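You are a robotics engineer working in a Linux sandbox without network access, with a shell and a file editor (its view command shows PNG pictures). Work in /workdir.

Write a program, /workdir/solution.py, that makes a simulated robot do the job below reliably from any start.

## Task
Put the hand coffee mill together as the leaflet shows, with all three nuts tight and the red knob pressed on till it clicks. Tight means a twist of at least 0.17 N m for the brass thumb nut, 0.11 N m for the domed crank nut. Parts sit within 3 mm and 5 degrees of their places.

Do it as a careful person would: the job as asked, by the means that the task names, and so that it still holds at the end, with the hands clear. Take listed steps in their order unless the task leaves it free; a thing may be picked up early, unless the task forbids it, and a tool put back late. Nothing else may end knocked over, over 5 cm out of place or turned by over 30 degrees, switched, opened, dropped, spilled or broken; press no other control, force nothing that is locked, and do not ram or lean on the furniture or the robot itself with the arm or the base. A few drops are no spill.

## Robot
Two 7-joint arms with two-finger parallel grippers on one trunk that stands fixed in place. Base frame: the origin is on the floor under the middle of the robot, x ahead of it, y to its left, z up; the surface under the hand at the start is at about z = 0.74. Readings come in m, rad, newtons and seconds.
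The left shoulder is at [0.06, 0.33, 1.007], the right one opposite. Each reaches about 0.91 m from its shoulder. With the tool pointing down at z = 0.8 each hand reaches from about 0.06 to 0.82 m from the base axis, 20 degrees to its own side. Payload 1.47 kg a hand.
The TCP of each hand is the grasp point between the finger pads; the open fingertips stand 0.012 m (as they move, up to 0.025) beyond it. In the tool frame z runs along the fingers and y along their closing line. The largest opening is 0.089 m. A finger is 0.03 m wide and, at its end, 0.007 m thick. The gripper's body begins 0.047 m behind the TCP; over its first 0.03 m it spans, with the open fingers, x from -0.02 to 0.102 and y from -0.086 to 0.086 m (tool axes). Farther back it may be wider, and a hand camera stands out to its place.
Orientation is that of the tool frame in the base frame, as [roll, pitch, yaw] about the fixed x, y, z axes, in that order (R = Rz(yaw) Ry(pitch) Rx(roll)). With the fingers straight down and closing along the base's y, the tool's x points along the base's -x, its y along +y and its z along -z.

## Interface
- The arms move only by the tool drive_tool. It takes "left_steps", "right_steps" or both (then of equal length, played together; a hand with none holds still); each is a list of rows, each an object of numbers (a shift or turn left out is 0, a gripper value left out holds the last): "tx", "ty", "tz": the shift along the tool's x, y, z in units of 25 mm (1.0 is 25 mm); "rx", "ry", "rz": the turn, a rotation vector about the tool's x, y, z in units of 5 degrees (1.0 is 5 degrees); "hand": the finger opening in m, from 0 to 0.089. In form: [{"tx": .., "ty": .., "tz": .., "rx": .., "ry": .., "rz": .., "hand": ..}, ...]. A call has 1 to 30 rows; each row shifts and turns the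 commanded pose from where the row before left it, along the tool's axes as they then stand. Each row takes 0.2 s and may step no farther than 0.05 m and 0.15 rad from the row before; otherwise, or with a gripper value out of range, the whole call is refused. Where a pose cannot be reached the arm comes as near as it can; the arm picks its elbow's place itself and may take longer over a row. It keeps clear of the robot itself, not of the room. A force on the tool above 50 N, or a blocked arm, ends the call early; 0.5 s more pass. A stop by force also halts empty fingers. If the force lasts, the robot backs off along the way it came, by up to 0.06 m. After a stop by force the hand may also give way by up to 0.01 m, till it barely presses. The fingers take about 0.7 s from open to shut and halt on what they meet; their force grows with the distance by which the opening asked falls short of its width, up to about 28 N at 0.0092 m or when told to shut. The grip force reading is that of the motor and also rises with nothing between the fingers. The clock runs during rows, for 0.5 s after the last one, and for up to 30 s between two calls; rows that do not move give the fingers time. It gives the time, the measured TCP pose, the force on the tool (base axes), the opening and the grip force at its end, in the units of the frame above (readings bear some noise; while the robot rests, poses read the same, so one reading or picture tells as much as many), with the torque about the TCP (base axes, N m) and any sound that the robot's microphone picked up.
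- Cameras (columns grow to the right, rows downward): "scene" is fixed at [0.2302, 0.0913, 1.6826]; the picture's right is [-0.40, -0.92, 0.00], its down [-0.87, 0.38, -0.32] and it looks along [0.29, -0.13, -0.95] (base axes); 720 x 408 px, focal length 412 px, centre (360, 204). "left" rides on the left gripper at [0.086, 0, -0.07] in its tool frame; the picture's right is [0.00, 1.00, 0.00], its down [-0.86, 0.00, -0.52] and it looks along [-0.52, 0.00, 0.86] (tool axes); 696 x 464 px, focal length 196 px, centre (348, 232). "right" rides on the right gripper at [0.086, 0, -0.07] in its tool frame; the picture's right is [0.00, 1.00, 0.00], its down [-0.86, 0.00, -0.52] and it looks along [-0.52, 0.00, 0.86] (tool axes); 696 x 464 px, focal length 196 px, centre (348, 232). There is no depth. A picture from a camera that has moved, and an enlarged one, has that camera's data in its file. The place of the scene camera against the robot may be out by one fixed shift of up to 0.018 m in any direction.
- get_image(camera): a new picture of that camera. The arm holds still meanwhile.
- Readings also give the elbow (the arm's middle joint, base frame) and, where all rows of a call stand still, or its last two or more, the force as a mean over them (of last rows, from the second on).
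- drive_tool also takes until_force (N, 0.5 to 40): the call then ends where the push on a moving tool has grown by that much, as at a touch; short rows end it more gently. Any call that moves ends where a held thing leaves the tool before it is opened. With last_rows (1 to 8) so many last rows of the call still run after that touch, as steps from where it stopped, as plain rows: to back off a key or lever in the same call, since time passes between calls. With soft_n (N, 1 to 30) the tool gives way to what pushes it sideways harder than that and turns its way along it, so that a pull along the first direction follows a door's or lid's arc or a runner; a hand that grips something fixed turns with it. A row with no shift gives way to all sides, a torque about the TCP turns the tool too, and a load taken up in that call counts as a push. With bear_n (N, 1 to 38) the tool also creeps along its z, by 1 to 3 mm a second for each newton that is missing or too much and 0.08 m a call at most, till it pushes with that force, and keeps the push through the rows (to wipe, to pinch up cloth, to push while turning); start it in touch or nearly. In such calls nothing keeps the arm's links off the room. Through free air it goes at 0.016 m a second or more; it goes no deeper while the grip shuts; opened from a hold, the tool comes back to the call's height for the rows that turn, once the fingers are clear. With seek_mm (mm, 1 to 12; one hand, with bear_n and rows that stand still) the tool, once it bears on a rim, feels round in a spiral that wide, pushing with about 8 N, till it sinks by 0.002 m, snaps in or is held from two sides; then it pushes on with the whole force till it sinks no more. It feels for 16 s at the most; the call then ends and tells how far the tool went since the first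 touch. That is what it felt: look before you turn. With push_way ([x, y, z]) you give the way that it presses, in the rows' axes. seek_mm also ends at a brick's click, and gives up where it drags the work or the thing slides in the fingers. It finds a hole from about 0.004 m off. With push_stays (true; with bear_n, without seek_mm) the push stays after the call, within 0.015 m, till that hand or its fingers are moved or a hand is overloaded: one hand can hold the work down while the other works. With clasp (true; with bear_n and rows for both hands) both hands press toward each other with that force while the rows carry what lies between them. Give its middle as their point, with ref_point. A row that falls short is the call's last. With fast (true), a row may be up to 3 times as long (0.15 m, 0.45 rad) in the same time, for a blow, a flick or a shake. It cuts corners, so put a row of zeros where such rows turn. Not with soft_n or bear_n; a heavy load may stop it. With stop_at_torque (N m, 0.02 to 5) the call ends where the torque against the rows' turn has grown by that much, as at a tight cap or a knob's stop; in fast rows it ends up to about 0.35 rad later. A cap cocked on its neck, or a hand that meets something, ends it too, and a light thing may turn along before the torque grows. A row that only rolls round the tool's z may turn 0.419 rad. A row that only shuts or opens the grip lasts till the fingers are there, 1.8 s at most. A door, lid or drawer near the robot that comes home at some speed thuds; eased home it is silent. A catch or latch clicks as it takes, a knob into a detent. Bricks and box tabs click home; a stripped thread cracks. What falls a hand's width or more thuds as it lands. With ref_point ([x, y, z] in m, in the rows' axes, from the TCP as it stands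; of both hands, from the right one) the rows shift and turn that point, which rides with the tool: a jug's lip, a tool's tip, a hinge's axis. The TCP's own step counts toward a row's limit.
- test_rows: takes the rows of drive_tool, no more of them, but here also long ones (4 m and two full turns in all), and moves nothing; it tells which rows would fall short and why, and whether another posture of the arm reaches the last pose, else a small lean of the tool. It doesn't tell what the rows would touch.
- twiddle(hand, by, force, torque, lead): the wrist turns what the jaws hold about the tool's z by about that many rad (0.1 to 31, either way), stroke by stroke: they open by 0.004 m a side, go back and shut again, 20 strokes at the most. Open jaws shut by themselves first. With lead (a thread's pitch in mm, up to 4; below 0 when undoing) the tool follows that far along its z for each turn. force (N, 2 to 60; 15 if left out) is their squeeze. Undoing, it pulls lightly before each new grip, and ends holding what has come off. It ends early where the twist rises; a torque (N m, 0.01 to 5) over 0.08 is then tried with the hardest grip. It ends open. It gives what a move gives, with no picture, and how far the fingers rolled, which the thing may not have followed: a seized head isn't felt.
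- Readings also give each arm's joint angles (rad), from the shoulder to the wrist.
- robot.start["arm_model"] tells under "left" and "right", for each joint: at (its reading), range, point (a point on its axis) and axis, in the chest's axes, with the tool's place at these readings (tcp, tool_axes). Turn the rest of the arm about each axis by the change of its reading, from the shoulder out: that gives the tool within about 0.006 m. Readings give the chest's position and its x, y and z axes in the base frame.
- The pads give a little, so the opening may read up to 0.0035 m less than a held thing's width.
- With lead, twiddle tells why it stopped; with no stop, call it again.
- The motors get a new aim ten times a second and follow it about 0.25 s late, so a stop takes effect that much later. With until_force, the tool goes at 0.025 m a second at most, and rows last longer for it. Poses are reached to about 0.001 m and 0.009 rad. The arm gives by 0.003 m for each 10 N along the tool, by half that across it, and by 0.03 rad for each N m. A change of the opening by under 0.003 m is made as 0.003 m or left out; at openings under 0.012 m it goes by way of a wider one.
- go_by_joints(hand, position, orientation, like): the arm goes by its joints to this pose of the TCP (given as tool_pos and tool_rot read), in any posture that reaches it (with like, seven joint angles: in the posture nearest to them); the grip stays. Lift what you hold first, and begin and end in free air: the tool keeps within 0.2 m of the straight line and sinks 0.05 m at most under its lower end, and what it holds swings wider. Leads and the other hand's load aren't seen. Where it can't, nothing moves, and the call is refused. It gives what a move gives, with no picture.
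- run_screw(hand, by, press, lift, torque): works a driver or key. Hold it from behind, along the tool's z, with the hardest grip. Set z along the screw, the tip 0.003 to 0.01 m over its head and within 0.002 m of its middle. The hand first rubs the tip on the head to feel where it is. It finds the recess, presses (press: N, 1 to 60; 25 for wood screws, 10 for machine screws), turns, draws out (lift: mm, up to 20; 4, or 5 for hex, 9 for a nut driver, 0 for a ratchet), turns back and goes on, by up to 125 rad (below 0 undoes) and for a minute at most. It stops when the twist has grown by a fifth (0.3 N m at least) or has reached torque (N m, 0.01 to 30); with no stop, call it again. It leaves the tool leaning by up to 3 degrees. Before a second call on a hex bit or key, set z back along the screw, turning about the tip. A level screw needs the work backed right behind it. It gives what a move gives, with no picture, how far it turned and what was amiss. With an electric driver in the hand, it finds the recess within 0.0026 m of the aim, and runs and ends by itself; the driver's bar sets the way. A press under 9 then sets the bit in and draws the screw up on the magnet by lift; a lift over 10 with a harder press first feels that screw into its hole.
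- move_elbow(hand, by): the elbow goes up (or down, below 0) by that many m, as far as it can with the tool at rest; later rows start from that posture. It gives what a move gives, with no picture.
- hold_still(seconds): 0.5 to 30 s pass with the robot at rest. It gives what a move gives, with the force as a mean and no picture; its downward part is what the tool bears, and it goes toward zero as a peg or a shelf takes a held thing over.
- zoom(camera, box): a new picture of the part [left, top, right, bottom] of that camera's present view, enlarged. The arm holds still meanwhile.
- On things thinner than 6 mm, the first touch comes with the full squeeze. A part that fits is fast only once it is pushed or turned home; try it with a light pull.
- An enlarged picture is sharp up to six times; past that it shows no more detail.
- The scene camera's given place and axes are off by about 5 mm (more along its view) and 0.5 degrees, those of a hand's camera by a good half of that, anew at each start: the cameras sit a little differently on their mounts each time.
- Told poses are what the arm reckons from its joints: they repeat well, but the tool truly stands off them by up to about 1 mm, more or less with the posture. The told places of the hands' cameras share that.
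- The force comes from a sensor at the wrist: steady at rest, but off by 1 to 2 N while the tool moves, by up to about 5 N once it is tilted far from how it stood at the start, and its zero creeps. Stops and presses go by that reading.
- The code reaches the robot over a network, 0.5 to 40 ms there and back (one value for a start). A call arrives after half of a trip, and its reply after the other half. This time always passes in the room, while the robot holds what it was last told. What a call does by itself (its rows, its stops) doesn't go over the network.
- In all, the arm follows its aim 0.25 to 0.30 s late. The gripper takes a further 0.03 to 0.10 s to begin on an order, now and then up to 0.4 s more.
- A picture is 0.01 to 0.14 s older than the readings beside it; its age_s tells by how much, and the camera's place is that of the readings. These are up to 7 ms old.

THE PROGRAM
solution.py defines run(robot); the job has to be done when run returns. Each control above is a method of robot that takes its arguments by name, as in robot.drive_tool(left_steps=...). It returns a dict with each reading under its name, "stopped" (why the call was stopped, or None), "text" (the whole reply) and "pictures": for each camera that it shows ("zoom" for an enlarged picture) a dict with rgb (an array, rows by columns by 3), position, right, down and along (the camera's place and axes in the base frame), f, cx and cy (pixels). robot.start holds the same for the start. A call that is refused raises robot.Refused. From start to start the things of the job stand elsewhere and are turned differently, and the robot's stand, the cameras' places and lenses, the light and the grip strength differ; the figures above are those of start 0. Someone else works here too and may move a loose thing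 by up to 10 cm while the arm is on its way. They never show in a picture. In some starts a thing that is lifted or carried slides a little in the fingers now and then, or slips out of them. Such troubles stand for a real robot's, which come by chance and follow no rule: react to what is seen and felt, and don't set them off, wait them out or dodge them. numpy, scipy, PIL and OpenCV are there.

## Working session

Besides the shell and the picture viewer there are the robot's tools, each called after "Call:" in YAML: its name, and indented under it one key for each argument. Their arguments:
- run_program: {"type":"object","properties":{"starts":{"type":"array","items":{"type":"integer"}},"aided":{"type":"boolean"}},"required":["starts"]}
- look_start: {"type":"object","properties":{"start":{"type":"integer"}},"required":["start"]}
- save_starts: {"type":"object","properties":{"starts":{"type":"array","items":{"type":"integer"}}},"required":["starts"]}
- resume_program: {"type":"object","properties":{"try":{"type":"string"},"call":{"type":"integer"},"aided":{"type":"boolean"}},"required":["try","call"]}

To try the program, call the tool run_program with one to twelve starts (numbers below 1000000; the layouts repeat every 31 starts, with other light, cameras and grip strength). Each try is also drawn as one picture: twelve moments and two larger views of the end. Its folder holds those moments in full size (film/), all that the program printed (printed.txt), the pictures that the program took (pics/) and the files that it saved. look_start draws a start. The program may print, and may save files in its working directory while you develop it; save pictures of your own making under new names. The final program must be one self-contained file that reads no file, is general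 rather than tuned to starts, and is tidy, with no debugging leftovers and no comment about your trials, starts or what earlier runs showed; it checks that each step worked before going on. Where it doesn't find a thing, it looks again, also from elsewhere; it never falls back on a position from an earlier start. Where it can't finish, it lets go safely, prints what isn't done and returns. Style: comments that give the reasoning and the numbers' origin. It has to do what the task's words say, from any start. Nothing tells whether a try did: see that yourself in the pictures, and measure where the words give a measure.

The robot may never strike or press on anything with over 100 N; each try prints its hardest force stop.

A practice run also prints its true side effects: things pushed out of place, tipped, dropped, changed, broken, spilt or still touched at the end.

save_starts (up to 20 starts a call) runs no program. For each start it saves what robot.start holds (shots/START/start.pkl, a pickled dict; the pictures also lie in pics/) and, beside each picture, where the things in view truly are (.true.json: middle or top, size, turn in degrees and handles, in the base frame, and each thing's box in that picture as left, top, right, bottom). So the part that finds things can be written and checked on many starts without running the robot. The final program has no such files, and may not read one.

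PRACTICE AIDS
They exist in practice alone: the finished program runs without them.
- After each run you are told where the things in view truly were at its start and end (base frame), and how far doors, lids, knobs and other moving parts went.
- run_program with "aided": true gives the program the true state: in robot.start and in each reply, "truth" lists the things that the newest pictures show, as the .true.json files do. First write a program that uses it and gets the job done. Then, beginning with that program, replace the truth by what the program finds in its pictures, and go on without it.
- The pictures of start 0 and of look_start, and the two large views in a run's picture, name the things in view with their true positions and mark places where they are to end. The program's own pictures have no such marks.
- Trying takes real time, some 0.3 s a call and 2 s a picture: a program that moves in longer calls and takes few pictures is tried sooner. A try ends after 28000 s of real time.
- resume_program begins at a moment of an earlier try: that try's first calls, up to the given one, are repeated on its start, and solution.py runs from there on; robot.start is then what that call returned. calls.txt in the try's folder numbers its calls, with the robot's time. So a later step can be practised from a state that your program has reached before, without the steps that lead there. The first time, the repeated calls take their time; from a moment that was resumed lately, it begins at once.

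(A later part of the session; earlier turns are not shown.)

```bash
cd /workdir && cat dev/p4_room.py dev/p5_find.py
```

```text
# ---------------------------------------------------------------- room for the hands

class Solid:
    """Room to keep out of: a box between two corners, or the upright cylinder that fills it."""

    def __init__(self, low, high, rounded=False, frame=Pose([0, 0, 0])):
        self.half, self.pose = np.subtract(high, low) / 2, frame @ Pose(np.add(high, low) / 2)
        self.rounded = rounded

    def at(self, frame):
        return Solid(-self.half, self.half, self.rounded, frame @ self.pose)

    def distance(self, points):
        d = np.abs(self.pose.inward(points))
        if self.rounded:
            d = np.stack([np.hypot(d[..., 0], d[..., 1]), d[..., 2]], -1) - self.half[1:]
        else:
            d = d - self.half
        return np.linalg.norm(d.clip(0), axis=-1) + d.max(-1).clip(None, 0)

    def skin(self, spacing=10):
        """Points all over the surface."""
        ticks = [np.linspace(-h, h, int(2 * h / spacing) + 2) for h in self.half]
        points = np.stack(np.meshgrid(*ticks), -1).reshape(-1, 3)
        points = points[(np.abs(points) > self.half - 1e-6).any(1)]
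        if self.rounded:
            points[:, :2] = unit(points[:, :2]) * np.abs(points[:, :2]).max(1, keepdims=True)
        return self.pose.outward(points)


def post(radius, top, x=0.0, y=0.0):
    return Solid((x - radius, y - radius, 0), (x + radius, y + radius, top), rounded=True)


# The fittings of the workplace, in the mill's frame.
LEAFLETS = Pose([122, 0, 0], spin([0, deg(31), 0]))       # they lean back from a line behind the mill
FITTINGS = [*[Solid((0, a, 0), (170, b, 310), frame=LEAFLETS) for a, b in ((-800, -319), (-191, 226), (312, 760))],
            post(76, 24, -135, -360),                                                   # tower stand
            *[post(8, 235, x, y) for x, y in ((-77, -360), (-163, -311), (-163, -410))],    # and its rods
            post(36, 14, 17, -367), *[post(24, 14, x, y) for x, y in ((66, -367), (-7, -326), (-7, -408))],
            Solid((-400, -800, 0), (110, -450, 180)),                                   # its loose parts
            *[post(23, 13, x, 284) for x in (-171, -95, -19)], post(28, 10, 65, 279),   # valve handwheels, seal
            Solid((-230, 330, 0), (110, 760, 65))]                                      # valve manifold
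MILL_HULL = [Solid((-94, -76, 0), (74, 76, PLATE)), Solid((-63, -63, 0), (63, 63, LID)),
             *[post(3, STUD_TOP, x, y) for x, y, _ in STUDS]]


def hand_solids(width):
    """The hand with its camera, in the tool frame."""
    return [Solid(*block) for block in hand_blocks(width)] + [Solid((31, -25, -100), (103, 25, -47))]


def hand_points(width):
    """Points on the hand, and the margin that each needs: least at the tips, which are known best."""
    points = np.vstack([solid.skin() for solid in hand_solids(width)])
    return points, np.interp(points[:, 2], [-90, -47, 5], [8, 3, 0])


LINK = 58.0                        # radius of balls that enclose the arm's links


def link_points(arm, q):
    """Middles of such balls from the shoulder to the hand, for rows of joint angles."""
    p, R, joints, _ = arm.forward(q)
    chain = np.concatenate([joints[:, [1, 2, 3, 4, 6]], (p - 175 * R[:, :, 2])[:, None]], 1)
    share = np.linspace(0, 1, 7)[:, None]
    return (chain[:, :-1, None] * (1 - share) + chain[:, 1:, None] * share).reshape(len(q), -1, 3)


def clearance(arm, q, width, solids, load=None):
    """How far the arm, its hand and its load (points in the tool frame) stay from the solids.

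    The bench counts only where it is touched, since the fingertips work just above it.
    """
    p, R, _, _ = arm.forward(q)
    points, margins = hand_points(width)
    if load is not None:
        points, margins = np.vstack([points, load]), np.r_[margins, np.zeros(len(load))]
    hand, links = points @ R.transpose(0, 2, 1) + p[:, None], link_points(arm, q)
    low = np.minimum((hand[..., 2] - margins).min(1), links[..., 2].min(1) - LINK) - BENCH
    room = np.where(low < -0.5, low, 40.0)
    for solid in solids:
        room = np.minimum(room, solid.distance(links).min(1) - LINK)
        near = solid.distance(p - 50 * R[:, :, 2]) < 170
        if near.any():
            room[near] = np.minimum(room[near], (solid.distance(hand[near]) - margins).min(1))
    return room


def rate(arm, poses, width, solids, way):
    """The cost (infinite where it cannot be done) and the joint angles of working at each tool pose.

    The tool comes in a straight line from the pose shifted by `way`.
    """
    q, merit = arm.postures(poses)
    q_out, merit_out = arm.solve([pose + way for pose in poses], q, rounds=16)
    merit = np.minimum(merit, merit_out)
    room = np.where(merit > 0.03, 40.0, 0)
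    for share in (0, 0.15, 0.4, 1):
        left = room > 1
        if left.any():
            room[left] = np.minimum(room[left], clearance(arm, (q + share * (q_out - q))[left], width, solids))
    # Little room and a posture near a singular one both count against a pose.
    cost = 12 / room.clip(1, 25) + 0.1 / merit.clip(0.03, 0.09) + 0.15 * np.abs(q[:, 4]) + 0.1 * np.abs(q[:, 6])
    return np.where(room > 1, cost, np.inf), q_out


# ---------------------------------------------------------------- kinds of parts and how they are held

class Kind:
    """A kind of part: its shape, the room that it takes, and how the fingers may hold it.

    They close to `width` on the upright line through `spot`, and their tips reach down to the
    height `floor`, all in the part's frame. `bearings` are the directions that the tool may
    have there, and `folds` is the number of turned positions that look and serve alike.
    `tilts` (degrees) are those at which it may come to rest after a fall.
    """

    def __init__(self, name, shape, tint, hull, width=0, floor=0, spot=(0, 0), bite=(-5, 5), bearings=(0,), folds=48,
                 tilts=(0, 25, 60, 90, 135, 179), tilt_axis=(0, -1, 0)):
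        self.name, self.shape, self.tint, self.hull, self.width, self.floor = name, shape, tint, hull, width, floor
        self.spot, self.bite, self.bearings, self.folds = spot, bite, deg(bearings), folds
        self.skin = np.vstack([solid.skin() for solid in hull])
        low, high = self.skin.min(0), self.skin.max(0)
        self.middle, self.top = (low + high) / 2, high[2]
        self.radius = np.linalg.norm(self.skin - self.middle, axis=1).max()
        points = np.random.default_rng(0).uniform(low, high, (5000, 3))
        self.flesh = points[np.any([piece.holds(points) for piece in shape], 0)][:200]     # where its colour shows
        self.opening = width + 10
        self.stances = [self.resting(spin(deg(tilt) * np.array(tilt_axis))) for tilt in tilts]

    def resting(self, R):
        """The pose with these axes that touches the bench, with the middle above the origin."""
        return Pose([*-(R @ self.middle)[:2], BENCH - (self.skin @ R[2]).min()], R)

    def hold(self, bearing, lean, upside_down=False):
        """The tool's pose in the part's frame. The line runs `bite` = (across, back) from the pad's tip."""
        R, tip = attitude(bearing, lean), tip_reach(self.width)
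        corners = [(R @ [x, 0, tip + 1])[2] for x in (-15.5, 15.5)]
        across = np.copysign(self.bite[0], self.bite[0] * np.sin(2 * lean))
        p = np.array([*self.spot, 0]) - R @ [across, 0, tip - self.bite[1]]
        p[2] = self.top - 1.5 - max(corners) if upside_down else self.floor - min(corners)
        return Pose(p, R)

    def alike(self, pose):
        """The poses that look the same. A lying part has only one that keeps the closing line level."""
        folds = self.folds if abs(pose.R[2, 2]) > 0.85 else 1
        return [pose @ Pose([0, 0, 0], yawed(2 * np.pi * k / folds)) for k in range(folds)]


# Tints are taken against the mill's wooden lid, which cancels the light's and the camera's cast.
WOOD, BRASS, RED, BLUE = (0, 0, 0), (-0.07, 0.6, 0), (0.72, -0.3, -0.1), (-0.7, -0.83, 0.1)
WHITE, STEEL, IRON, PALE_WOOD = (-0.32, -0.32, 0.9), (-0.31, -0.25, 0.35), (-0.31, -0.35, -0.3), (-0.12, -0.05, 0.5)

# Floors: 1.5 clears the bench; ring and bush sink into their seats by 12 and 8.5; the spindle is
# held by its shaft, and the hopper above the studs that come up through its ears.
drawer = Kind("drawer", DRAWER, WOOD, [Solid((0, -28, 0), (TRAY, 28, TRAY_HIGH)), Solid((-8, -33, 0), (0, 33, 39)),
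                                       Solid((-26, -8, 11), (-8, 8, 28))],
              65, 6, spot=(-4, 0), bite=(0, 12), bearings=(0, 180), folds=1, tilts=(0, 179))
ring = Kind("ring burr", RING, STEEL, [post(22, 24)], 44, 13.5)
spindle = Kind("spindle", SPINDLE, STEEL, [post(14, 42), post(6, 128)], 12, 58, bite=(3, 8), tilts=(0, 95))
hopper = Kind("hopper", HOPPER, BLUE, [post(30, 50), Solid((-81, -10, 0), (81, 10, EAR))],
              59.6, 27, bite=(0, 6), bearings=range(0, 180, 15), folds=2, tilts=(0, 90, 179), tilt_axis=(1, 0, 0))
thumb_nut = Kind("thumb nut", THUMB_NUT, BRASS, [post(12.1, 19)], 24.2, 4)
bush = Kind("bush", BUSH, WHITE, [post(12, 23)], 24, 10)
cover = Kind("cover", COVER, WOOD, [post(30, 11)], 60, 1.5, tilts=(0, 25, 90))
collar = Kind("collar", COLLAR, BRASS, [post(16, 10)], 31.6, 1.5, tilts=(0, 25, 90))
crank = Kind("crank", CRANK_HUB + CRANK_ARM, IRON, [post(12.4, 10), Solid((0, -6, 0), (CRANK_LENGTH, 6, 10)),
                                                    post(9.6, 10, CRANK_LENGTH), post(3, 27, CRANK_LENGTH)],
             24.8, 1.5, bearings=(-30, -15, 0, 15, 30, 150, 165, 180, 195, 210), folds=1, tilts=(0, -168))
domed_nut = Kind("domed nut", DOMED_NUT, BRASS, [post(12.1, 23)], 24.2, 3)
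knob = Kind("knob", KNOB, RED, [post(14, 38)], 28, 12, bite=(0, 8), tilts=(90, 0, 135, 179))      # it is laid out on its side
rest = Kind("spindle's rest", REST, PALE_WOOD, [post(30, 12), post(22, 26)])


class Part:
    """A thing on the bench. If it is `lost`, its pose only tells where to begin looking for it."""

    def __init__(self, kind, pose, lost=False):
        self.kind, self.pose, self.lost = kind, pose, lost
        self.seat = None           # its pose in the mill's frame, once it is fitted

    @property
    def middle(self):
        return self.pose.outward(self.kind.middle)

    @property
    def lying(self):
        return self.pose.tilt > 0.55

    def holds(self, lean):
        """Tool poses in the part's frame for taking it as it stands or lies."""
        if not self.lying:
            return [self.kind.hold(bearing, lean) for bearing in self.kind.bearings]
        x, y, _ = -np.sign(lean) * self.pose.R[2]                  # the fingers must point down
        tool = self.pose @ self.kind.hold(np.arctan2(y, x), lean, upside_down=self.pose.tilt > 2.6)
        ground = max(BENCH, self.pose.outward(self.kind.skin)[:, 2].min())
        low = tool.outward([[x, 0, tip_reach(self.kind.width) + 1] for x in (-15.5, 15.5)])[:, 2].min()
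        return [self.pose.inverse() @ (tool + max(ground + 1.5 - low, 0) * UP)]

    def solids(self):
        return [] if self.lost else [solid.at(self.pose) for solid in self.kind.hull]


# ---------------------------------------------------------------- finding things on the bench

class Chart:
    """A picture taken from above, laid flat at any height, in which shapes are sought by their edges."""

    def __init__(self, view, around=None):
        self.view, self.fields = view, {}
        h, w = view.rgb.shape[:2]
        rays = np.c_[(np.array([[0, 0], [w, 0], [0, h], [w, h]]) - view.centre) / view.f, np.ones(4)] @ view.eye.R.T
        corners = view.eye.p + rays * (BENCH - view.eye.p[2]) / np.minimum(rays[:, 2:], -0.5)
        if around is not None:
            corners = around + [[-150], [150]]
        self.low, self.high = corners.min(0)[:2], corners.max(0)[:2]

    def field(self, z, pitch):
        """The edge field of the level plane at height z: columns along x, rows along y."""
        if (z, pitch) not in self.fields:
            view = self.view
            lens = np.array([[view.f, 0, view.centre[0]], [0, view.f, view.centre[1]], [0, 0, 1]])
            warp = lens @ view.eye.R.T @ np.array([[pitch, 0, 0], [0, pitch, 0], [*self.low, z] - view.eye.p]).T
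            flat = cv2.warpPerspective(view.log, warp, ((self.high - self.low) / pitch).astype(int),
                                       flags=cv2.INTER_LINEAR | cv2.WARP_INVERSE_MAP, borderMode=cv2.BORDER_REPLICATE)
            self.fields[z, pitch] = edge_field(flat, 0.7, 0.05)
        return self.fields[z, pitch]

    def matches(self, kind, stance, turns):
        """Scores and poses, best first, where the kind's edges match; `stance` is turned by up to `turns`."""
        points, tangents = visible_edges(kind.shape, stance.inward(stance.outward(kind.middle) + 400 * UP))
        points, tangents = stance.outward(points), tangents @ stance.R.T
        keep = np.flatnonzero(np.abs(tangents[:, 2]) < 0.7)
        keep = keep[::len(keep) // 80 + 1]
        points, slopes = points[keep], np.arctan2(tangents[keep, 1], tangents[keep, 0])
        pitch = 2.0 if kind.radius > 45 else 1.1
        radius = np.hypot(*points[:, :2].T).max() / pitch
        rim = int(radius) + 2
        w, h = ((self.high - self.low) / pitch).astype(int) - 2 * rim
        best, best_yaw = np.zeros((2, h, w), np.float32)
        for yaw in np.arange(-turns, turns + 1e-6, 1.6 / radius):       # the outermost edge moves by 1.6 cells a step
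            cells = np.round((points @ yawed(yaw).T)[:, :2] / pitch).astype(int) + rim
            score = np.zeros_like(best)
            for (i, j), z, angle in zip(cells, points[:, 2], 2 * (slopes + yaw) + np.pi):
                for channel, weight in zip(self.field(3 * round(z / 3), pitch), (np.cos(angle), np.sin(angle))):
                    cv2.scaleAdd(channel[j:j + h, i:i + w], weight / len(points), score, score)
            best_yaw[score > best] = yaw
            best = np.maximum(best, score)
        peaks = np.argwhere((best == cv2.dilate(best, np.ones((7, 7)))) & (best > 0.2))
        for j, i in sorted(peaks, key=lambda peak: -best[tuple(peak)]):
            yield best[j, i], Pose([*(self.low + (np.array([i, j]) + rim) * pitch), 0], yawed(best_yaw[j, i])) @ stance

    def sightings(self, kind, stance, free):
        """Score (0 to 1), kind and pose for the likeliest places of a kind, among those that `free` allows.

        A place counts by its edge match, by its colour, and by how much of the shape fits there.
        """
        turns = np.pi / kind.folds if kind.folds <= 2 else np.pi * (abs(stance.R[2, 2]) < 0.7)
        found = []
        for match, pose in self.matches(kind, stance, turns):
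            middle = pose.outward(kind.middle)
            colour = likeness(self.view, kind, pose) if free(middle) else 0
            if colour > 0.3:
                tries = [pose, pose.turned(np.pi * UP, middle)] if turns > 3 else [pose]     # the ends may be swapped
                pose, support = max((fit([self.view], kind.shape, pose, [3, 3, 0, 0, 0, 0.1 * (turns > 0)], first=2.5,
                                         pivot=kind.middle) for pose in tries), key=lambda result: result[1])
                found.append((colour * np.sqrt(match * support), kind, pose))
            if len(found) == 5 or found and match < 0.7 * found[0][0]:
                break
        return found


def likeness(view, kind, pose):
    """How well the colour at this pose suits the kind, from 0 to 1. Shadows make brightness a weak sign."""
    points = pose.outward(kind.flesh)
    seen = view.shows(points)
    if seen.mean() < 0.6:
        return 0.0
    return np.exp(-np.square((view.tint(points[seen]) - view.wood - kind.tint) / [0.25, 0.3, 1.1]).sum())


def assign(sightings, kinds):
    """The poses of the wanted kinds (None where one is not seen), such that no place is used twice."""
    places, table = [], []
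    for score, kind, pose in sightings:
        middle = pose.outward(kind.middle)[:2]
        k = next((k for k, place in enumerate(places) if np.linalg.norm(place - middle) < 15), len(places))
        if k == len(places):
            places.append(middle)
            table.append({})
        table[k][kind] = max(table[k].get(kind, (0, None)), (score, pose), key=lambda entry: entry[0])
    scores = np.array([[row.get(kind, (0,))[0] for row in table] for kind in kinds]).reshape(len(kinds), -1)
    poses = [None] * len(kinds)
    for i, k in zip(*linear_sum_assignment(-scores)):
        if scores[i, k] > 0.33:
            poses[i] = table[k][kinds[i]][1]
        log("found", kinds[i].name, table[k].get(kinds[i], (0, Pose([0, 0, 0])))[1].p, np.sort(scores[i])[::-1][:3], scores[i, k])  # DEV
    return poses
```

```bash
cd /workdir && cat dev/p6_hands.py
```

```text
# ---------------------------------------------------------------- moving about and handling parts

HOVER = 60.0                       # the hand looks at a part from this far above its grip
LEANS = deg([30, 42, 18, 52, 6, 60])       # at 30 degrees the camera looks straight down
# Against a lying part's own axis. With the first ones the hand is about level once the part stands.
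LEANS_LYING = deg([80, 90, 70, 100, 110, -60, 130, -90, 60, 45, -45, -30, 150, 165, 180, -150, -135, -120])
SURE = 0.3                         # share of a shape's edges that must show; bare bench gives half of that


def level_frame(across):
    """Level axes square to and along `across`, and up."""
    across = unit(across * [1, 1, 0])
    return np.array([np.cross(across, UP), across, UP]).T


class Hands:
    """Both arms and what is known of the bench. One arm works while the other is parked or helps."""

    def __init__(self, robot):
        self.robot = robot
        self.arms = [Arm(robot, side, robot.start) for side in ("left", "right")]
        self.mill = self.room = None       # the mill's frame now, and as it was first seen
        self.parts, self.busy, self.helper = [], None, None

    def other(self, arm):
        return self.arms[arm is self.arms[0]]

    def solids(self, arm, *but):
        """All that is in this arm's way, the other arm included."""
        other = self.other(arm)
        if other is self.helper:
            solids = [solid.at(other.tool) for solid in hand_solids(other.width)]
            solids += [Solid(p - LINK, p + LINK, rounded=True) for p in link_points(other, other.q[None])[0, 13::3]]
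        else:
            solids = [Solid((-100, -150, 980), (440, 150, 1680), frame=Pose([0, 410 * other.sign, 0]))]
        return solids + self.things(*but)

    def things(self, *but):
        """All that stands on the bench."""
        if self.mill is None:
            return []
        solids = [solid.at(self.room) for solid in FITTINGS] + [solid.at(self.mill) for solid in MILL_HULL]
        return solids + [solid for part in self.parts if part not in but for solid in part.solids()]

    def park(self, arm):
        self.busy = arm
        self.travel(arm, Pose([310, 400 * arm.sign, 1070], attitude(0, deg(15))))
        self.busy = None

    def travel(self, arm, goal, near=None):
        """Swings the arm to the goal, by way of higher poses where the direct way is not free."""
        if self.busy not in (None, arm):
            self.park(self.busy)
        self.busy = arm
        q, merit = arm.solve([goal], [near]) if near is not None else (None, [0])
        if merit[0] == 0:
            q, merit = arm.postures([goal])
        if merit[0] == 0:
            raise Trouble(f"the {arm.side} arm cannot reach {goal.p.round()}")
        solids = self.solids(arm, arm.load) + [Solid((0, -900, 0), (1200, 900, BENCH))]
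        load = arm.held.outward(arm.load.kind.skin) if arm.load else None

        def retreats(pose, q):
            back = UP + 0.3 * unit((arm.points[0] - pose.p) * [1, 1, 0])
            poses = [pose + rise * back for rise in (50, 110, 180, 260)]
            angles, merits = arm.solve(poses, [q] * len(poses))
            return [(pose, q)] + [(a, b) for a, b, merit in zip(poses, angles, merits) if merit > 0]

        def free(a, b):
            room = clearance(arm, np.linspace(a, b, int(np.abs(a - b).max() / 0.04) + 2), arm.width, solids, load)
            return room.min() > min(15, room[0] - 1, room[-1] - 1)

        out, home = retreats(arm.tool, arm.q), retreats(goal, q[0])
        middle = Pose([450, 150 * arm.sign, 1060], attitude(0, deg(30)))
        pairs = sorted(np.ndindex(len(out), len(home)), key=sum)
        for detour in ([], [(middle, arm.postures([middle])[0][0])]):
            for i, j in pairs:
                way = [out[i]] * (i > 0) + detour + [home[j]] * (j > 0) + [home[0]]
                postures = [arm.q] + [angles for _, angles in way]
                if all(map(free, postures, postures[1:])):
                    for pose, angles in way:
                        arm.swing(pose, angles)
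                    return
        raise Trouble(f"the {arm.side} arm has no free way to {goal.p.round()}")

    def best(self, poses, width, way, *but, arms=None, extra=0):
        """The arm, pose and joint angles that suit best among the poses; the arm at work is preferred."""
        options = []
        for arm in arms or self.arms:
            cost, q = rate(arm, poses, width, self.solids(arm, *but), way)
            k = (cost + extra).argmin()
            options.append((cost[k] + 3 * (arm is not self.busy), arm, poses[k], q[k]))
        cost, *choice = min(options, key=lambda option: option[0])
        if np.isinf(cost):
            raise Trouble(f"no hand has room at {poses[0].p.round()}")
        return choice

    def plan(self, part, goals, way):
        """The best way to take the part to one of the goals: arm, hold, the part's pose, joint angles.

        None if no hold serves both for picking it up and for putting it there.
        """
        kind, starts, best, least = part.kind, part.kind.alike(part.pose), None, np.inf
        for rank, lean in enumerate(LEANS_LYING if part.lying else LEANS):
            holds = [hold for hold in part.holds(lean)             # the camera has to stay above the fingertips
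                     if min(((pose @ hold).R @ CAMERA.p)[2] for pose in (part.pose, goals[0])) > 15]
            for arm in self.arms if holds else ():
                solids = self.solids(arm, part)
                up, q = rate(arm, [pose @ hold for hold in holds for pose in starts], kind.opening, solids, HOVER * UP)
                up, q = up.reshape(len(holds), -1), q.reshape(len(holds), -1, 7)
                for i in np.flatnonzero(np.isfinite(up).any(1)):
                    down = rate(arm, [goal @ holds[i] for goal in goals], kind.opening, solids, way)[0]
                    cost = up[i].min() + down.min() + 0.7 * rank
                    if cost < least:
                        best, least = (arm, holds[i], starts[up[i].argmin()], q[i, up[i].argmin()]), cost
            if least < 7 + 3 * rank:
                break
        log("plan", kind.name, round(least, 1), best and (best[0].side, round(np.degrees(np.arccos(-best[1].R[2, 2]))), round(np.degrees((best[2] @ best[1]).yaw))))  # DEV
        return best

    def examine(self, arm, part, pose):
        """A close look at where the part should be: the picture, the pose that fits best, and its support."""
        kind = part.kind
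        view = arm.look(pose.outward(kind.middle), kind.radius + 15)
        widths = [9, 9, 0, 0, 0, 0.2 * (kind.folds <= 2 or abs(pose.R[2, 2]) < 0.98)]
        found, support = fit([view], kind.shape, pose, widths, search=10, pivot=kind.middle)
        log("look", kind.name, found.p, found.p - pose.p, round(np.degrees(spin_of(found.R @ pose.R.T)[2]), 1), "sup %.2f colour %.2f" % (support, likeness(view, kind, found))); show("look", view, (kind.shape, found))  # DEV
        return view, found, support

    def pick(self, part, arm, hold, pose, q):
        """Looks at the part from close by, takes it and lifts it."""
        kind = part.kind
        self.travel(arm, pose @ hold + HOVER * UP, q)
        arm.grip(kind.opening)
        view, pose, support = self.examine(arm, part, pose)
        part.lost = True                   # until the fingers have it
        if support < SURE or likeness(view, kind, pose) < 0.1:
            raise Trouble(f"the {kind.name} is not where it was")
        if kind is thumb_nut and not part.lying and fit([view], DOMED_NUT, pose, [2, 2, 0, 0, 0, 0], search=2)[1] > support + 0.05:
            twin = next(other for other in self.parts if other.kind is domed_nut)
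            part.pose, part.lost, twin.pose, twin.lost = twin.pose, twin.lost, pose, False      # from afar the two look alike
            raise Trouble("this is the domed nut, not a thumb nut")
        part.pose = pose
        arm.move(pose @ hold + (HOVER - 10) * UP)
        arm.move(pose @ hold, step=5, until_force=6)
        if arm.tool.p[2] > (pose @ hold).p[2] + 2:
            raise Trouble(f"the fingers met something above the {kind.name}")
        _, again, support = self.examine(arm, part, pose)
        if support < 0.7 * SURE or np.linalg.norm(again.p - pose.p) > 5:      # the fingers hide some of it now
            raise Trouble(f"the {kind.name} has moved")
        arm.grip(0)
        if not -4.5 < arm.width - kind.width < 2.5:
            arm.grip(kind.opening)
            raise Trouble(f"the fingers did not close on the {kind.name}")
        part.lost, arm.load, arm.held = False, part, arm.tool.inverse() @ pose
        arm.held.p[1] -= arm.held.outward(np.array([*kind.spot, kind.floor + 6]))[1]      # the fingers centre it
        on_spindle = np.linalg.norm((pose.p - self.mill.p)[:2]) < 15
        arm.move(arm.aim + max(HOVER, on_spindle * (BENCH + SPINDLE_TIP + 10 - pose.p[2])) * UP, step=12)
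        self.gauge(arm, arm.look((arm.tool @ arm.held).outward(kind.middle), kind.radius + 12))
        return arm

    def gauge(self, arm, view):
        """Measures how the load sits in the fingers; between the pads it may have slid, tipped or rolled."""
        kind, guess, frame = arm.load.kind, arm.tool @ arm.held, level_frame(arm.tool.R[:, 1])
        pivot, rolls = np.array([*kind.spot, kind.floor + 6]), (0, -0.04, 0.04, -0.08, 0.08)[:5 if kind.folds <= 2 else 1]
        tipped = [guess.turned(frame @ [0, tip, roll], guess.outward(pivot)) for tip in (0, -0.08, 0.08, -0.17, 0.17) for roll in rolls]
        slid = [pose for _, pose in slide_search(view, kind.shape, tipped, frame.T[[0, 2]], 8)[:3]]
        fits = [fit([view], kind.shape, pose, [2, 0.4, 1.2, 0.005, 0.035, 0.04 * (kind.folds <= 2)], frame=frame, pivot=pivot)
                for pose in [guess] + slid]
        # A slide is believed only if it explains the picture clearly better.
        pose, support = max(fits, key=lambda result: result[1] + 0.07 * (result is fits[0]))
        log("gauge", kind.name, (pose.p - guess.p) @ frame, spin_of(pose.R @ guess.R.T) @ frame * 1000, "sup", np.array([s for _, s in fits]), "SLID" * (pose is not fits[0][0])); show("held", view, (kind.shape, pose))  # DEV
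        if support < SURE:
            raise Trouble(f"the {kind.name} sits badly in the fingers")
        arm.held = arm.tool.inverse() @ pose

    def choose(self, arm, goals, way):
        """The goal that suits best for the load as it is held, and the joint angles before it."""
        _, tool, q = self.best([goal @ arm.held.inverse() for goal in goals], arm.load.kind.opening, way, arm.load, arms=[arm])
        return tool @ arm.held, q

    def insert(self, arm, goal, way, slack=2.0):
        """Feels the load along `way` backward into the goal, till it is within `slack` of it.

        Where it catches on a rim, it is lifted off and tried a little to each side. Pushes stay
        light, since the mill slides on the bench at about 5 N.
        """
        tool, out, across = goal @ arm.held.inverse(), unit(way), np.linalg.svd(way[None])[2][1:]
        sides = [r * heading(a)[:2] @ across for r, n in ((0, 2), (0.8, 6), (1.7, 8)) for a in np.arange(n) * 2 * np.pi / n]
        least, k = np.inf, 0
        while k < len(sides):
            beside = tool + sides[k]
            if k:
                arm.move(beside + ((arm.aim.p - tool.p) @ out + 1.5) * out)
            arm.move(beside - 4 * out, step=2, until_force=5 if k else 3)
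            short = (arm.tool.p - tool.p) @ out
            log("insert", arm.load.kind.name, k, sides[k], "short %.1f" % short, arm.force - arm.idle_force)  # DEV
            if short < slack:
                return
            if short < least - 3:          # it has got further: feel on round this place
                tool, least, k = beside, short, 0
            k += 1
        arm.move(tool + way, step=4, until_force=8)
        raise Trouble(f"the {arm.load.kind.name} does not go in")

    def release(self, arm, away):
        part, arm.load = arm.load, None
        part.pose = arm.tool @ arm.held
        arm.grip(part.kind.opening)
        arm.move(arm.aim + away, step=15)

    def stroke(self, part, seat):
        """The arm, hold, tool bearings (in turning order) and first joint angles for turning a nut."""
        kind, bearings, best, most = part.kind, deg(np.arange(160, -161, -8)), None, -np.inf
        for arm in [self.other(self.helper)] if self.helper else self.arms:
            for lean in deg([30, 20, 40, 50, 60]):
                hold = kind.hold(0, lean)
                cost, q = rate(arm, [Pose(seat, yawed(b)) @ hold for b in bearings], kind.opening,
                               self.solids(arm, part), 25 * UP)
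                for first in range(len(bearings) - 3):
                    last = first
                    # A stroke ends where the posture would jump, and at 15 rows.
                    while last + 1 < len(bearings) and last < first + 15 and np.abs(q[last + 1] - q[last]).max() < 0.4:
                        last += 1
                        worst = cost[first:last + 1].max()
                        worth = np.sqrt(last - first) * 3 - worst + (arm is self.busy) - abs(lean - deg(30)) * 3
                        if last - first >= 3 and worth > most:
                            best, most = (arm, hold, bearings[first:last + 1], q[first]), worth
        if best is None:
            raise Trouble(f"no arm has room to turn the {kind.name}")
        log("stroke", best[0].side, np.degrees(np.arccos(-best[1].R[2, 2])).round(), np.degrees(best[2][[0, -1]]), round(most, 1))  # DEV
        return best
```

```bash
cd /workdir && cat dev/p7_bench.py
```

```text
# ---------------------------------------------------------------- keeping track of the bench

SMALL_PARTS = [drawer, ring, hopper, thumb_nut, thumb_nut, bush, cover, collar, crank, domed_nut, knob]
WIDE = [174, 40, 522, 302]         # the part of a hand's picture that looks down and is not hidden by the hand
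ALL_ROUND = deg(np.arange(0, 360, 45))
DRAWER_WAY = Solid((-195, -58, 10), (-HALF_BOX, 58, 60))      # room for drawer and fingers before the slot


class Bench(Hands):
    """Finds the mill and the parts, and fetches parts from among the others."""

    def vantage(self, eye, arm=None):
        """Brings a camera to `eye`, looking straight down. Gives its arm, or None if none gets there."""
        bearings = deg([0, -15, 15, -30, 30, -50, 50])
        poses = [Pose(eye - R @ CAMERA.p, R) for R in (attitude(b, deg(30)) for b in bearings)]
        try:
            arm, pose, q = self.best(poses, WIDE_OPEN, 0 * UP, arms=arm and [arm], extra=np.abs(bearings))
        except Trouble:
            return None
        self.travel(arm, pose, q)
        return arm

    def calibrate(self, arm):
        """Finds how the arm's camera sits, first by its own fingers and then by parallax on the mill."""
        best = 0
        for x, y in ((430, 60), (400, -20), (460, 140)):      # other places give other backgrounds
            self.travel(arm, Pose([x, y * arm.sign, 1000], attitude(0, deg(35))))
            views = []
            for width in (16, WIDE_OPEN):
                arm.grip(width)
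                views.append(arm.picture([203, 230, 493, 423]))
            camera, support = camera_from_fingers(views)
            log("camera", arm.side, camera.p, spin_of(CAMERA.R.T @ camera.R) * 1000, "sup %.2f" % support)  # DEV
            if support > best:
                arm.camera, best = camera, support
            if best > 0.55:
                break
        if self.mill is None:
            self.find_mill(arm)
        lid = np.mgrid[-55:56:6, -55:56:6, LID:LID + 1].reshape(3, -1).T
        tools, sights, tints = [], [], []
        for x, y, z in ((-90, -70, 300), (-50, 40, 165), (0, -40, 165), (0, 70, 300)):
            if self.vantage(self.mill.outward([x, y * arm.sign, LID + z]), arm):
                view = arm.look(self.mill.outward(LID * UP), 70)
                pose, support = fit([view], BOX, self.mill, [5, 5, 5, 0, 0, 0.03], search=9, pivot=LID * UP, first=2.5)
                log("parallax", pose.p, "sup %.2f" % support); show("par", view, (BOX, pose))  # DEV
                if support > SURE:
                    tools.append(view.tool)
                    sights.append(view.eye.inward(pose.outward(LID * UP)))
                    tints.append(view.tint(pose.outward(lid[np.hypot(lid[:, 0], lid[:, 1]) > 28])))
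        if len(sights) < 3:
            self.mill = None
            raise Trouble("the mill was not seen well enough")
        arm.camera, error = camera_from_parallax(arm.camera, tools, sights)
        arm.wood = tints[0]
        log("camera", arm.camera.p, spin_of(CAMERA.R.T @ arm.camera.R) * 1000, "error %.2f" % error)  # DEV
        place = np.mean([(tool @ arm.camera).outward(sight) for tool, sight in zip(tools, sights)], 0)
        self.mill = Pose([*place[:2], BENCH], self.mill.R)

    def stack(self):
        """The shape of the mill as far as it is put together, without what is hidden or free to turn."""
        fitted = [part for part in self.parts if part.seat]
        left_out = (ring, crank, knob) if any(part.kind is hopper for part in fitted) else ()
        return BOX + [Moved(piece, part.seat) for part in fitted if part.kind not in left_out for piece in part.kind.shape]

    def move_mill(self, pose):
        self.mill = pose
        for part in self.parts:
            if part.seat:
                part.pose = pose @ part.seat

    def settle(self, part, seat):
        """Notes that the part is fitted."""
        part.seat, part.pose, part.lost = seat, self.mill @ seat, False

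    def find_mill(self, arm):
        """Looks for the mill from high above, across the bench."""
        kind = Kind("mill", self.stack(), WOOD, MILL_HULL)
        for x, y in ((560, -35), (560, -200), (560, 130), (400, -35), (680, -35)):
            if self.vantage([x, y, BENCH + 410], arm):
                view = arm.picture(WIDE)
                show("wide", view)  # DEV
                # The drawer's slot faces the robot, and the box looks alike from all four sides.
                for _, (match, pose) in zip(range(3), Chart(view).matches(kind, kind.stances[0], deg(35))):
                    close = arm.look(pose.outward(LID * UP), 80)
                    pose, support = fit([close], kind.shape, pose, [5, 5, 0, 0, 0, 0.05], search=6, first=2.5)
                    log("mill?", pose.p, round(np.degrees(pose.yaw), 1), "match %.2f sup %.2f" % (match, support)); show("mill", close, (kind.shape, pose))  # DEV
                    if support > SURE + 0.05:
                        self.room = self.room or pose
                        return self.move_mill(pose)
        raise Trouble("the mill is not to be seen")

    def locate(self, view):
        """Measures the mill anew, as it slides a little whenever it is worked on."""
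        pose, support = fit([view], self.stack(), self.mill, [3, 3, 0, 0, 0, 0.02], search=6)
        log("mill", pose.p, pose.p - self.mill.p, round(np.degrees(pose.yaw), 1), "sup %.2f" % support); show("mill", view, (self.stack(), pose))  # DEV
        if support < SURE:
            raise Trouble("the mill is not where it was")
        self.move_mill(pose)

    def vacancy(self, *but):
        """A test of whether a point is within this job's part of the bench, and not inside a known thing."""
        solids = self.things(*but)

        def vacant(point):
            x, y, _ = self.room.inward(point)
            return -480 < x < 260 and abs(y) < 440 and min(solid.distance(point) for solid in solids) > 5
        return vacant

    def survey(self):
        """Calibrates each arm and lets it look over its side of the bench."""
        self.busy, self.parts, sightings = self.busy or self.arms[0], [], []
        kinds = SMALL_PARTS + [rest]
        for arm in self.arms[::-1]:
            self.calibrate(arm)
            for x, y in ((-30, 220), (-290, 130)):
                if self.vantage(self.mill.outward([x, y * arm.sign, 340]), arm):
                    chart = Chart(arm.picture(WIDE))
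                    show("survey", chart.view)  # DEV
                    vacant = self.vacancy()
                    for kind in dict.fromkeys(kinds):
                        sightings += chart.sightings(kind, kind.stances[0], lambda p: vacant(np.r_[p[:2], BENCH + 5]))
        self.parts = [Part(kind, pose or self.mill, lost=not pose) for kind, pose in zip(kinds, assign(sightings, kinds))]
        # The spindle shows little from above; it stands in its rest, whose base is 12 mm thick.
        stand = self.parts[-1]
        self.parts.append(Part(spindle, stand.pose + 12 * UP, stand.lost))
        self.search_all()

    def inspect(self, part, point):
        """Looks from two sides at what lies round `point`, and takes it for the part if that fits in some stance."""
        kind, views, fits = part.kind, [], []
        sides = sorted((150 * heading(deg(a)) for a in (180, 125, 235, 90, 270)), key=lambda side: side @ (self.mill.p - point))
        for side in [0] + sides:
            arm = self.vantage(point + side + 240 * UP) or self.vantage(point + side + 320 * UP)
            if arm:
                views.append(arm.look(point, kind.radius + 30))
            if len(views) == 2:
                break
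        else:
            return False
        sight = unit(views[0].eye.p - point)
        depth = np.array([sight, unit(np.cross(sight, views[1].eye.p - point))])
        for stance in kind.stances:
            level = abs(stance.R[2, 2]) > 0.99
            yaws = [0] if level and kind.folds > 2 else np.arange(0, 2 * np.pi, 3 / kind.radius)
            poses = [Pose(point, yawed(yaw) @ stance.R) @ Pose(-kind.middle) for yaw in yaws]
            ranked = [pose for _, pose in slide_search(views[0], kind.shape, poses, np.eye(3)[:2], 12)]
            # One picture often swaps a part's ends, so the best pose that faces the other way is tried too.
            for pose in ranked[:1] + [pose for pose in ranked if np.trace(pose.R @ ranked[0].R.T) < 0][:1]:
                pose = slide_search(views[1], kind.shape, [pose], depth, 20)[0][1]
                cocked = 0.05 * (stance.tilt < 0.1)                # an upright part may rest on a rim
                widths = [3, 3, 3, cocked, cocked if level else 0.15, 0.1 * (len(yaws) > 1)]
                frame = np.eye(3) if level else level_frame(np.cross(UP, pose.R[:, 2]))
                fits.append(fit(views, kind.shape, pose, widths, frame=frame, pivot=kind.middle, first=2))
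        pose, support = max(fits, key=lambda result: result[1])
        colour = max(likeness(view, kind, pose) for view in views)
        log("inspect", kind.name, pose.outward(kind.middle), "tilt %.0f sup %.2f colour %.2f" % (np.degrees(pose.tilt), support, colour), *["%.0f:%.2f" % (np.degrees(p.tilt), s) for p, s in fits]); [show("insp", view, (kind.shape, pose)) for view in views]  # DEV
        middle = pose.outward(kind.middle)
        taken = any(np.linalg.norm(other.middle - middle) < 8 for other in self.parts if other.kind.tint == kind.tint and not other.lost)
        if support > SURE + 0.1 and colour > 0.3 and not taken:
            part.pose, part.lost = pose, False
        return not part.lost

    def search(self, part):
        """Looks for a lost part, first round where it was last and then all over the bench and the mill."""
        kind, tried = part.kind, []
        stand = next(other for other in self.parts if other.kind is rest)
        vacant = self.vacancy(*[stand] * (kind is spindle))
        on_mill = lambda p: np.abs(self.mill.inward(p)[:2]).max() < HALF_BOX and vacant(p + 8 * UP)
        places = [self.room.outward([x, y, 0]) for x in (-300, -130, 40) for y in (-230, 0, 230)]
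        places.sort(key=lambda place: np.linalg.norm(place - part.middle))
        for k, place in enumerate([part.middle] + places):
            eye = np.array([min(place[0], self.room.p[0] + 40), place[1], BENCH + 330])
            arm = self.vantage(eye) or self.vantage(eye + [-40, 0, 70])
            if arm is None:
                continue
            arm.grip(WIDE_OPEN)
            view, sightings = arm.picture(WIDE), []
            show("search", view)  # DEV
            bench, mill = Chart(view), Chart(view, self.mill.p)
            for stance in kind.stances:
                if not 0.2 < abs(stance.R[2, 2]) < 0.95:           # stances in between look enough like these
                    sightings += bench.sightings(kind, stance, lambda p: vacant(p + 8 * UP))
                    for height in (LID, 140, 170) if np.linalg.norm((eye - self.mill.p)[:2]) < 200 else ():
                        sightings += mill.sightings(kind, stance + height * UP, on_mill)
            if kind is spindle:
                sightings += [(score, kind, pose + 12 * UP) for score, _, pose in bench.sightings(rest, rest.stances[0], vacant)]
            sightings.sort(key=lambda sighting: -sighting[0])
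            log("search", kind.name, *["%.2f %s" % (s, p.outward(kind.middle).round()) for s, _, p in sightings[:4]])  # DEV
            points = [pose.outward(kind.middle) for score, _, pose in sightings[:6] if score > 0.3]
            for point in points + [part.middle] * (k == 0):
                if all(np.linalg.norm(point - other) > 12 for other in tried):
                    tried.append(point)
                    if self.inspect(part, point):
                        if kind is spindle and abs(part.pose.p[2] - BENCH - 12) < 6 and not part.lying:
                            stand.pose, stand.lost = part.pose - 12 * UP, False
                        return
        raise Trouble(f"the {kind.name} is not to be seen")

    def search_all(self):
        for part in self.parts:
            if part.lost and part.kind is not rest:
                self.search(part)

    def spots(self, part, yaws=ALL_ROUND, tilt=None):
        """Poses on clear places of the bench, with the part at one of these yaws and as it lies now, or at `tilt`."""
        kind, R = part.kind, yawed(-part.pose.yaw) @ part.pose.R
        if tilt is not None:
            R = spin(unit(np.cross(UP, R[:, 2])) * (tilt - part.pose.tilt)) @ R
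        stance = kind.resting(R)
        grid = self.room.outward(np.mgrid[-380:-119:15, -240:241:15, 12:13].reshape(3, -1).T)
        room = np.min([solid.distance(grid) for solid in self.things(part) + [DRAWER_WAY.at(self.mill)]], 0)
        room -= np.linalg.norm(stance.outward(kind.skin)[:, :2], axis=1).max()
        worth, poses = np.minimum(room, 55) - 0.03 * np.linalg.norm(grid - [450, 0, BENCH], axis=1), []
        for _ in range(3):
            k = worth.argmax()
            if room[k] > 12:
                poses += [Pose([*grid[k, :2], 0], yawed(yaw)) @ stance for yaw in yaws]
            worth[np.linalg.norm(grid - grid[k], axis=1) < 80] = -np.inf
        return poses

    def set_down(self, arm, goals):
        goal, q = self.choose(arm, goals, HOVER * UP)
        tool = goal @ arm.held.inverse()
        self.travel(arm, tool + HOVER * UP, q)
        arm.move(tool + 10 * UP, step=5, until_force=5)
        if not arm.stopped:
            arm.move(tool - 15 * UP, step=2, until_force=3)
        part = arm.load
        self.release(arm, HOVER * UP)
        part.pose = goal
        part.lost = goal.tilt > 0.1        # it may tip or roll

    def set_aside(self, part, yaws=ALL_ROUND):
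        """Moves the part to a clear place, if the fingers can get at it."""
        goals = self.spots(part, yaws)
        plan = goals and self.plan(part, goals, HOVER * UP)
        if plan:
            self.set_down(self.pick(part, *plan), goals)
        return bool(plan)

    def stand_up(self, part):
        """Tips a fallen part toward upright, as far as the hand can lean over the bench: by about 90 degrees.

        Let go at a small tilt, it drops onto its base; from upside down it first goes onto its side.
        """
        for tilt in deg([0, 15, 30, 90, 105]):
            if not 0.5 < part.pose.tilt - tilt < 1.7:
                continue
            # On its side it may drop the last bit, so that the fingers need no room under it.
            goals = [goal + 10 * (tilt > 1) * UP for goal in self.spots(part, tilt=tilt)]
            plan = goals and self.plan(part, goals, HOVER * UP)
            if plan:
                self.set_down(self.pick(part, *plan), goals)
                part.lost = True
                return True
        return False

    def loose(self):
        return [part for part in self.parts if part.kind is not rest and not part.seat and not part.lost]

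    def fetch(self, part, goals, way):
        """Picks the part up so that it can go to one of the goals, and gives the arm that has it.

        If no hold serves, the part is first stood up, or moved and turned; if it is hemmed in,
        a neighbour is moved. Only the knob's seat leaves room for a level hand.
        """
        for _ in range(8):
            self.search_all()
            plan = (part.kind is knob or not part.lying) and self.plan(part, goals, way)
            if plan:
                return self.pick(part, *plan)
            if part.lying and part.pose.tilt > 2 * (part.kind is knob) and self.stand_up(part):
                continue
            if self.set_aside(part, ALL_ROUND if part.kind.folds > 2 or part.lying else goals[0].yaw + deg([0, -45, 45])):
                continue
            near = sorted((other for other in self.loose() if other is not part),
                          key=lambda other: np.linalg.norm(other.middle - part.middle))
            if not any(map(self.set_aside, near[:3])):
                break
        raise Trouble(f"the fingers cannot get at the {part.kind.name}")
```

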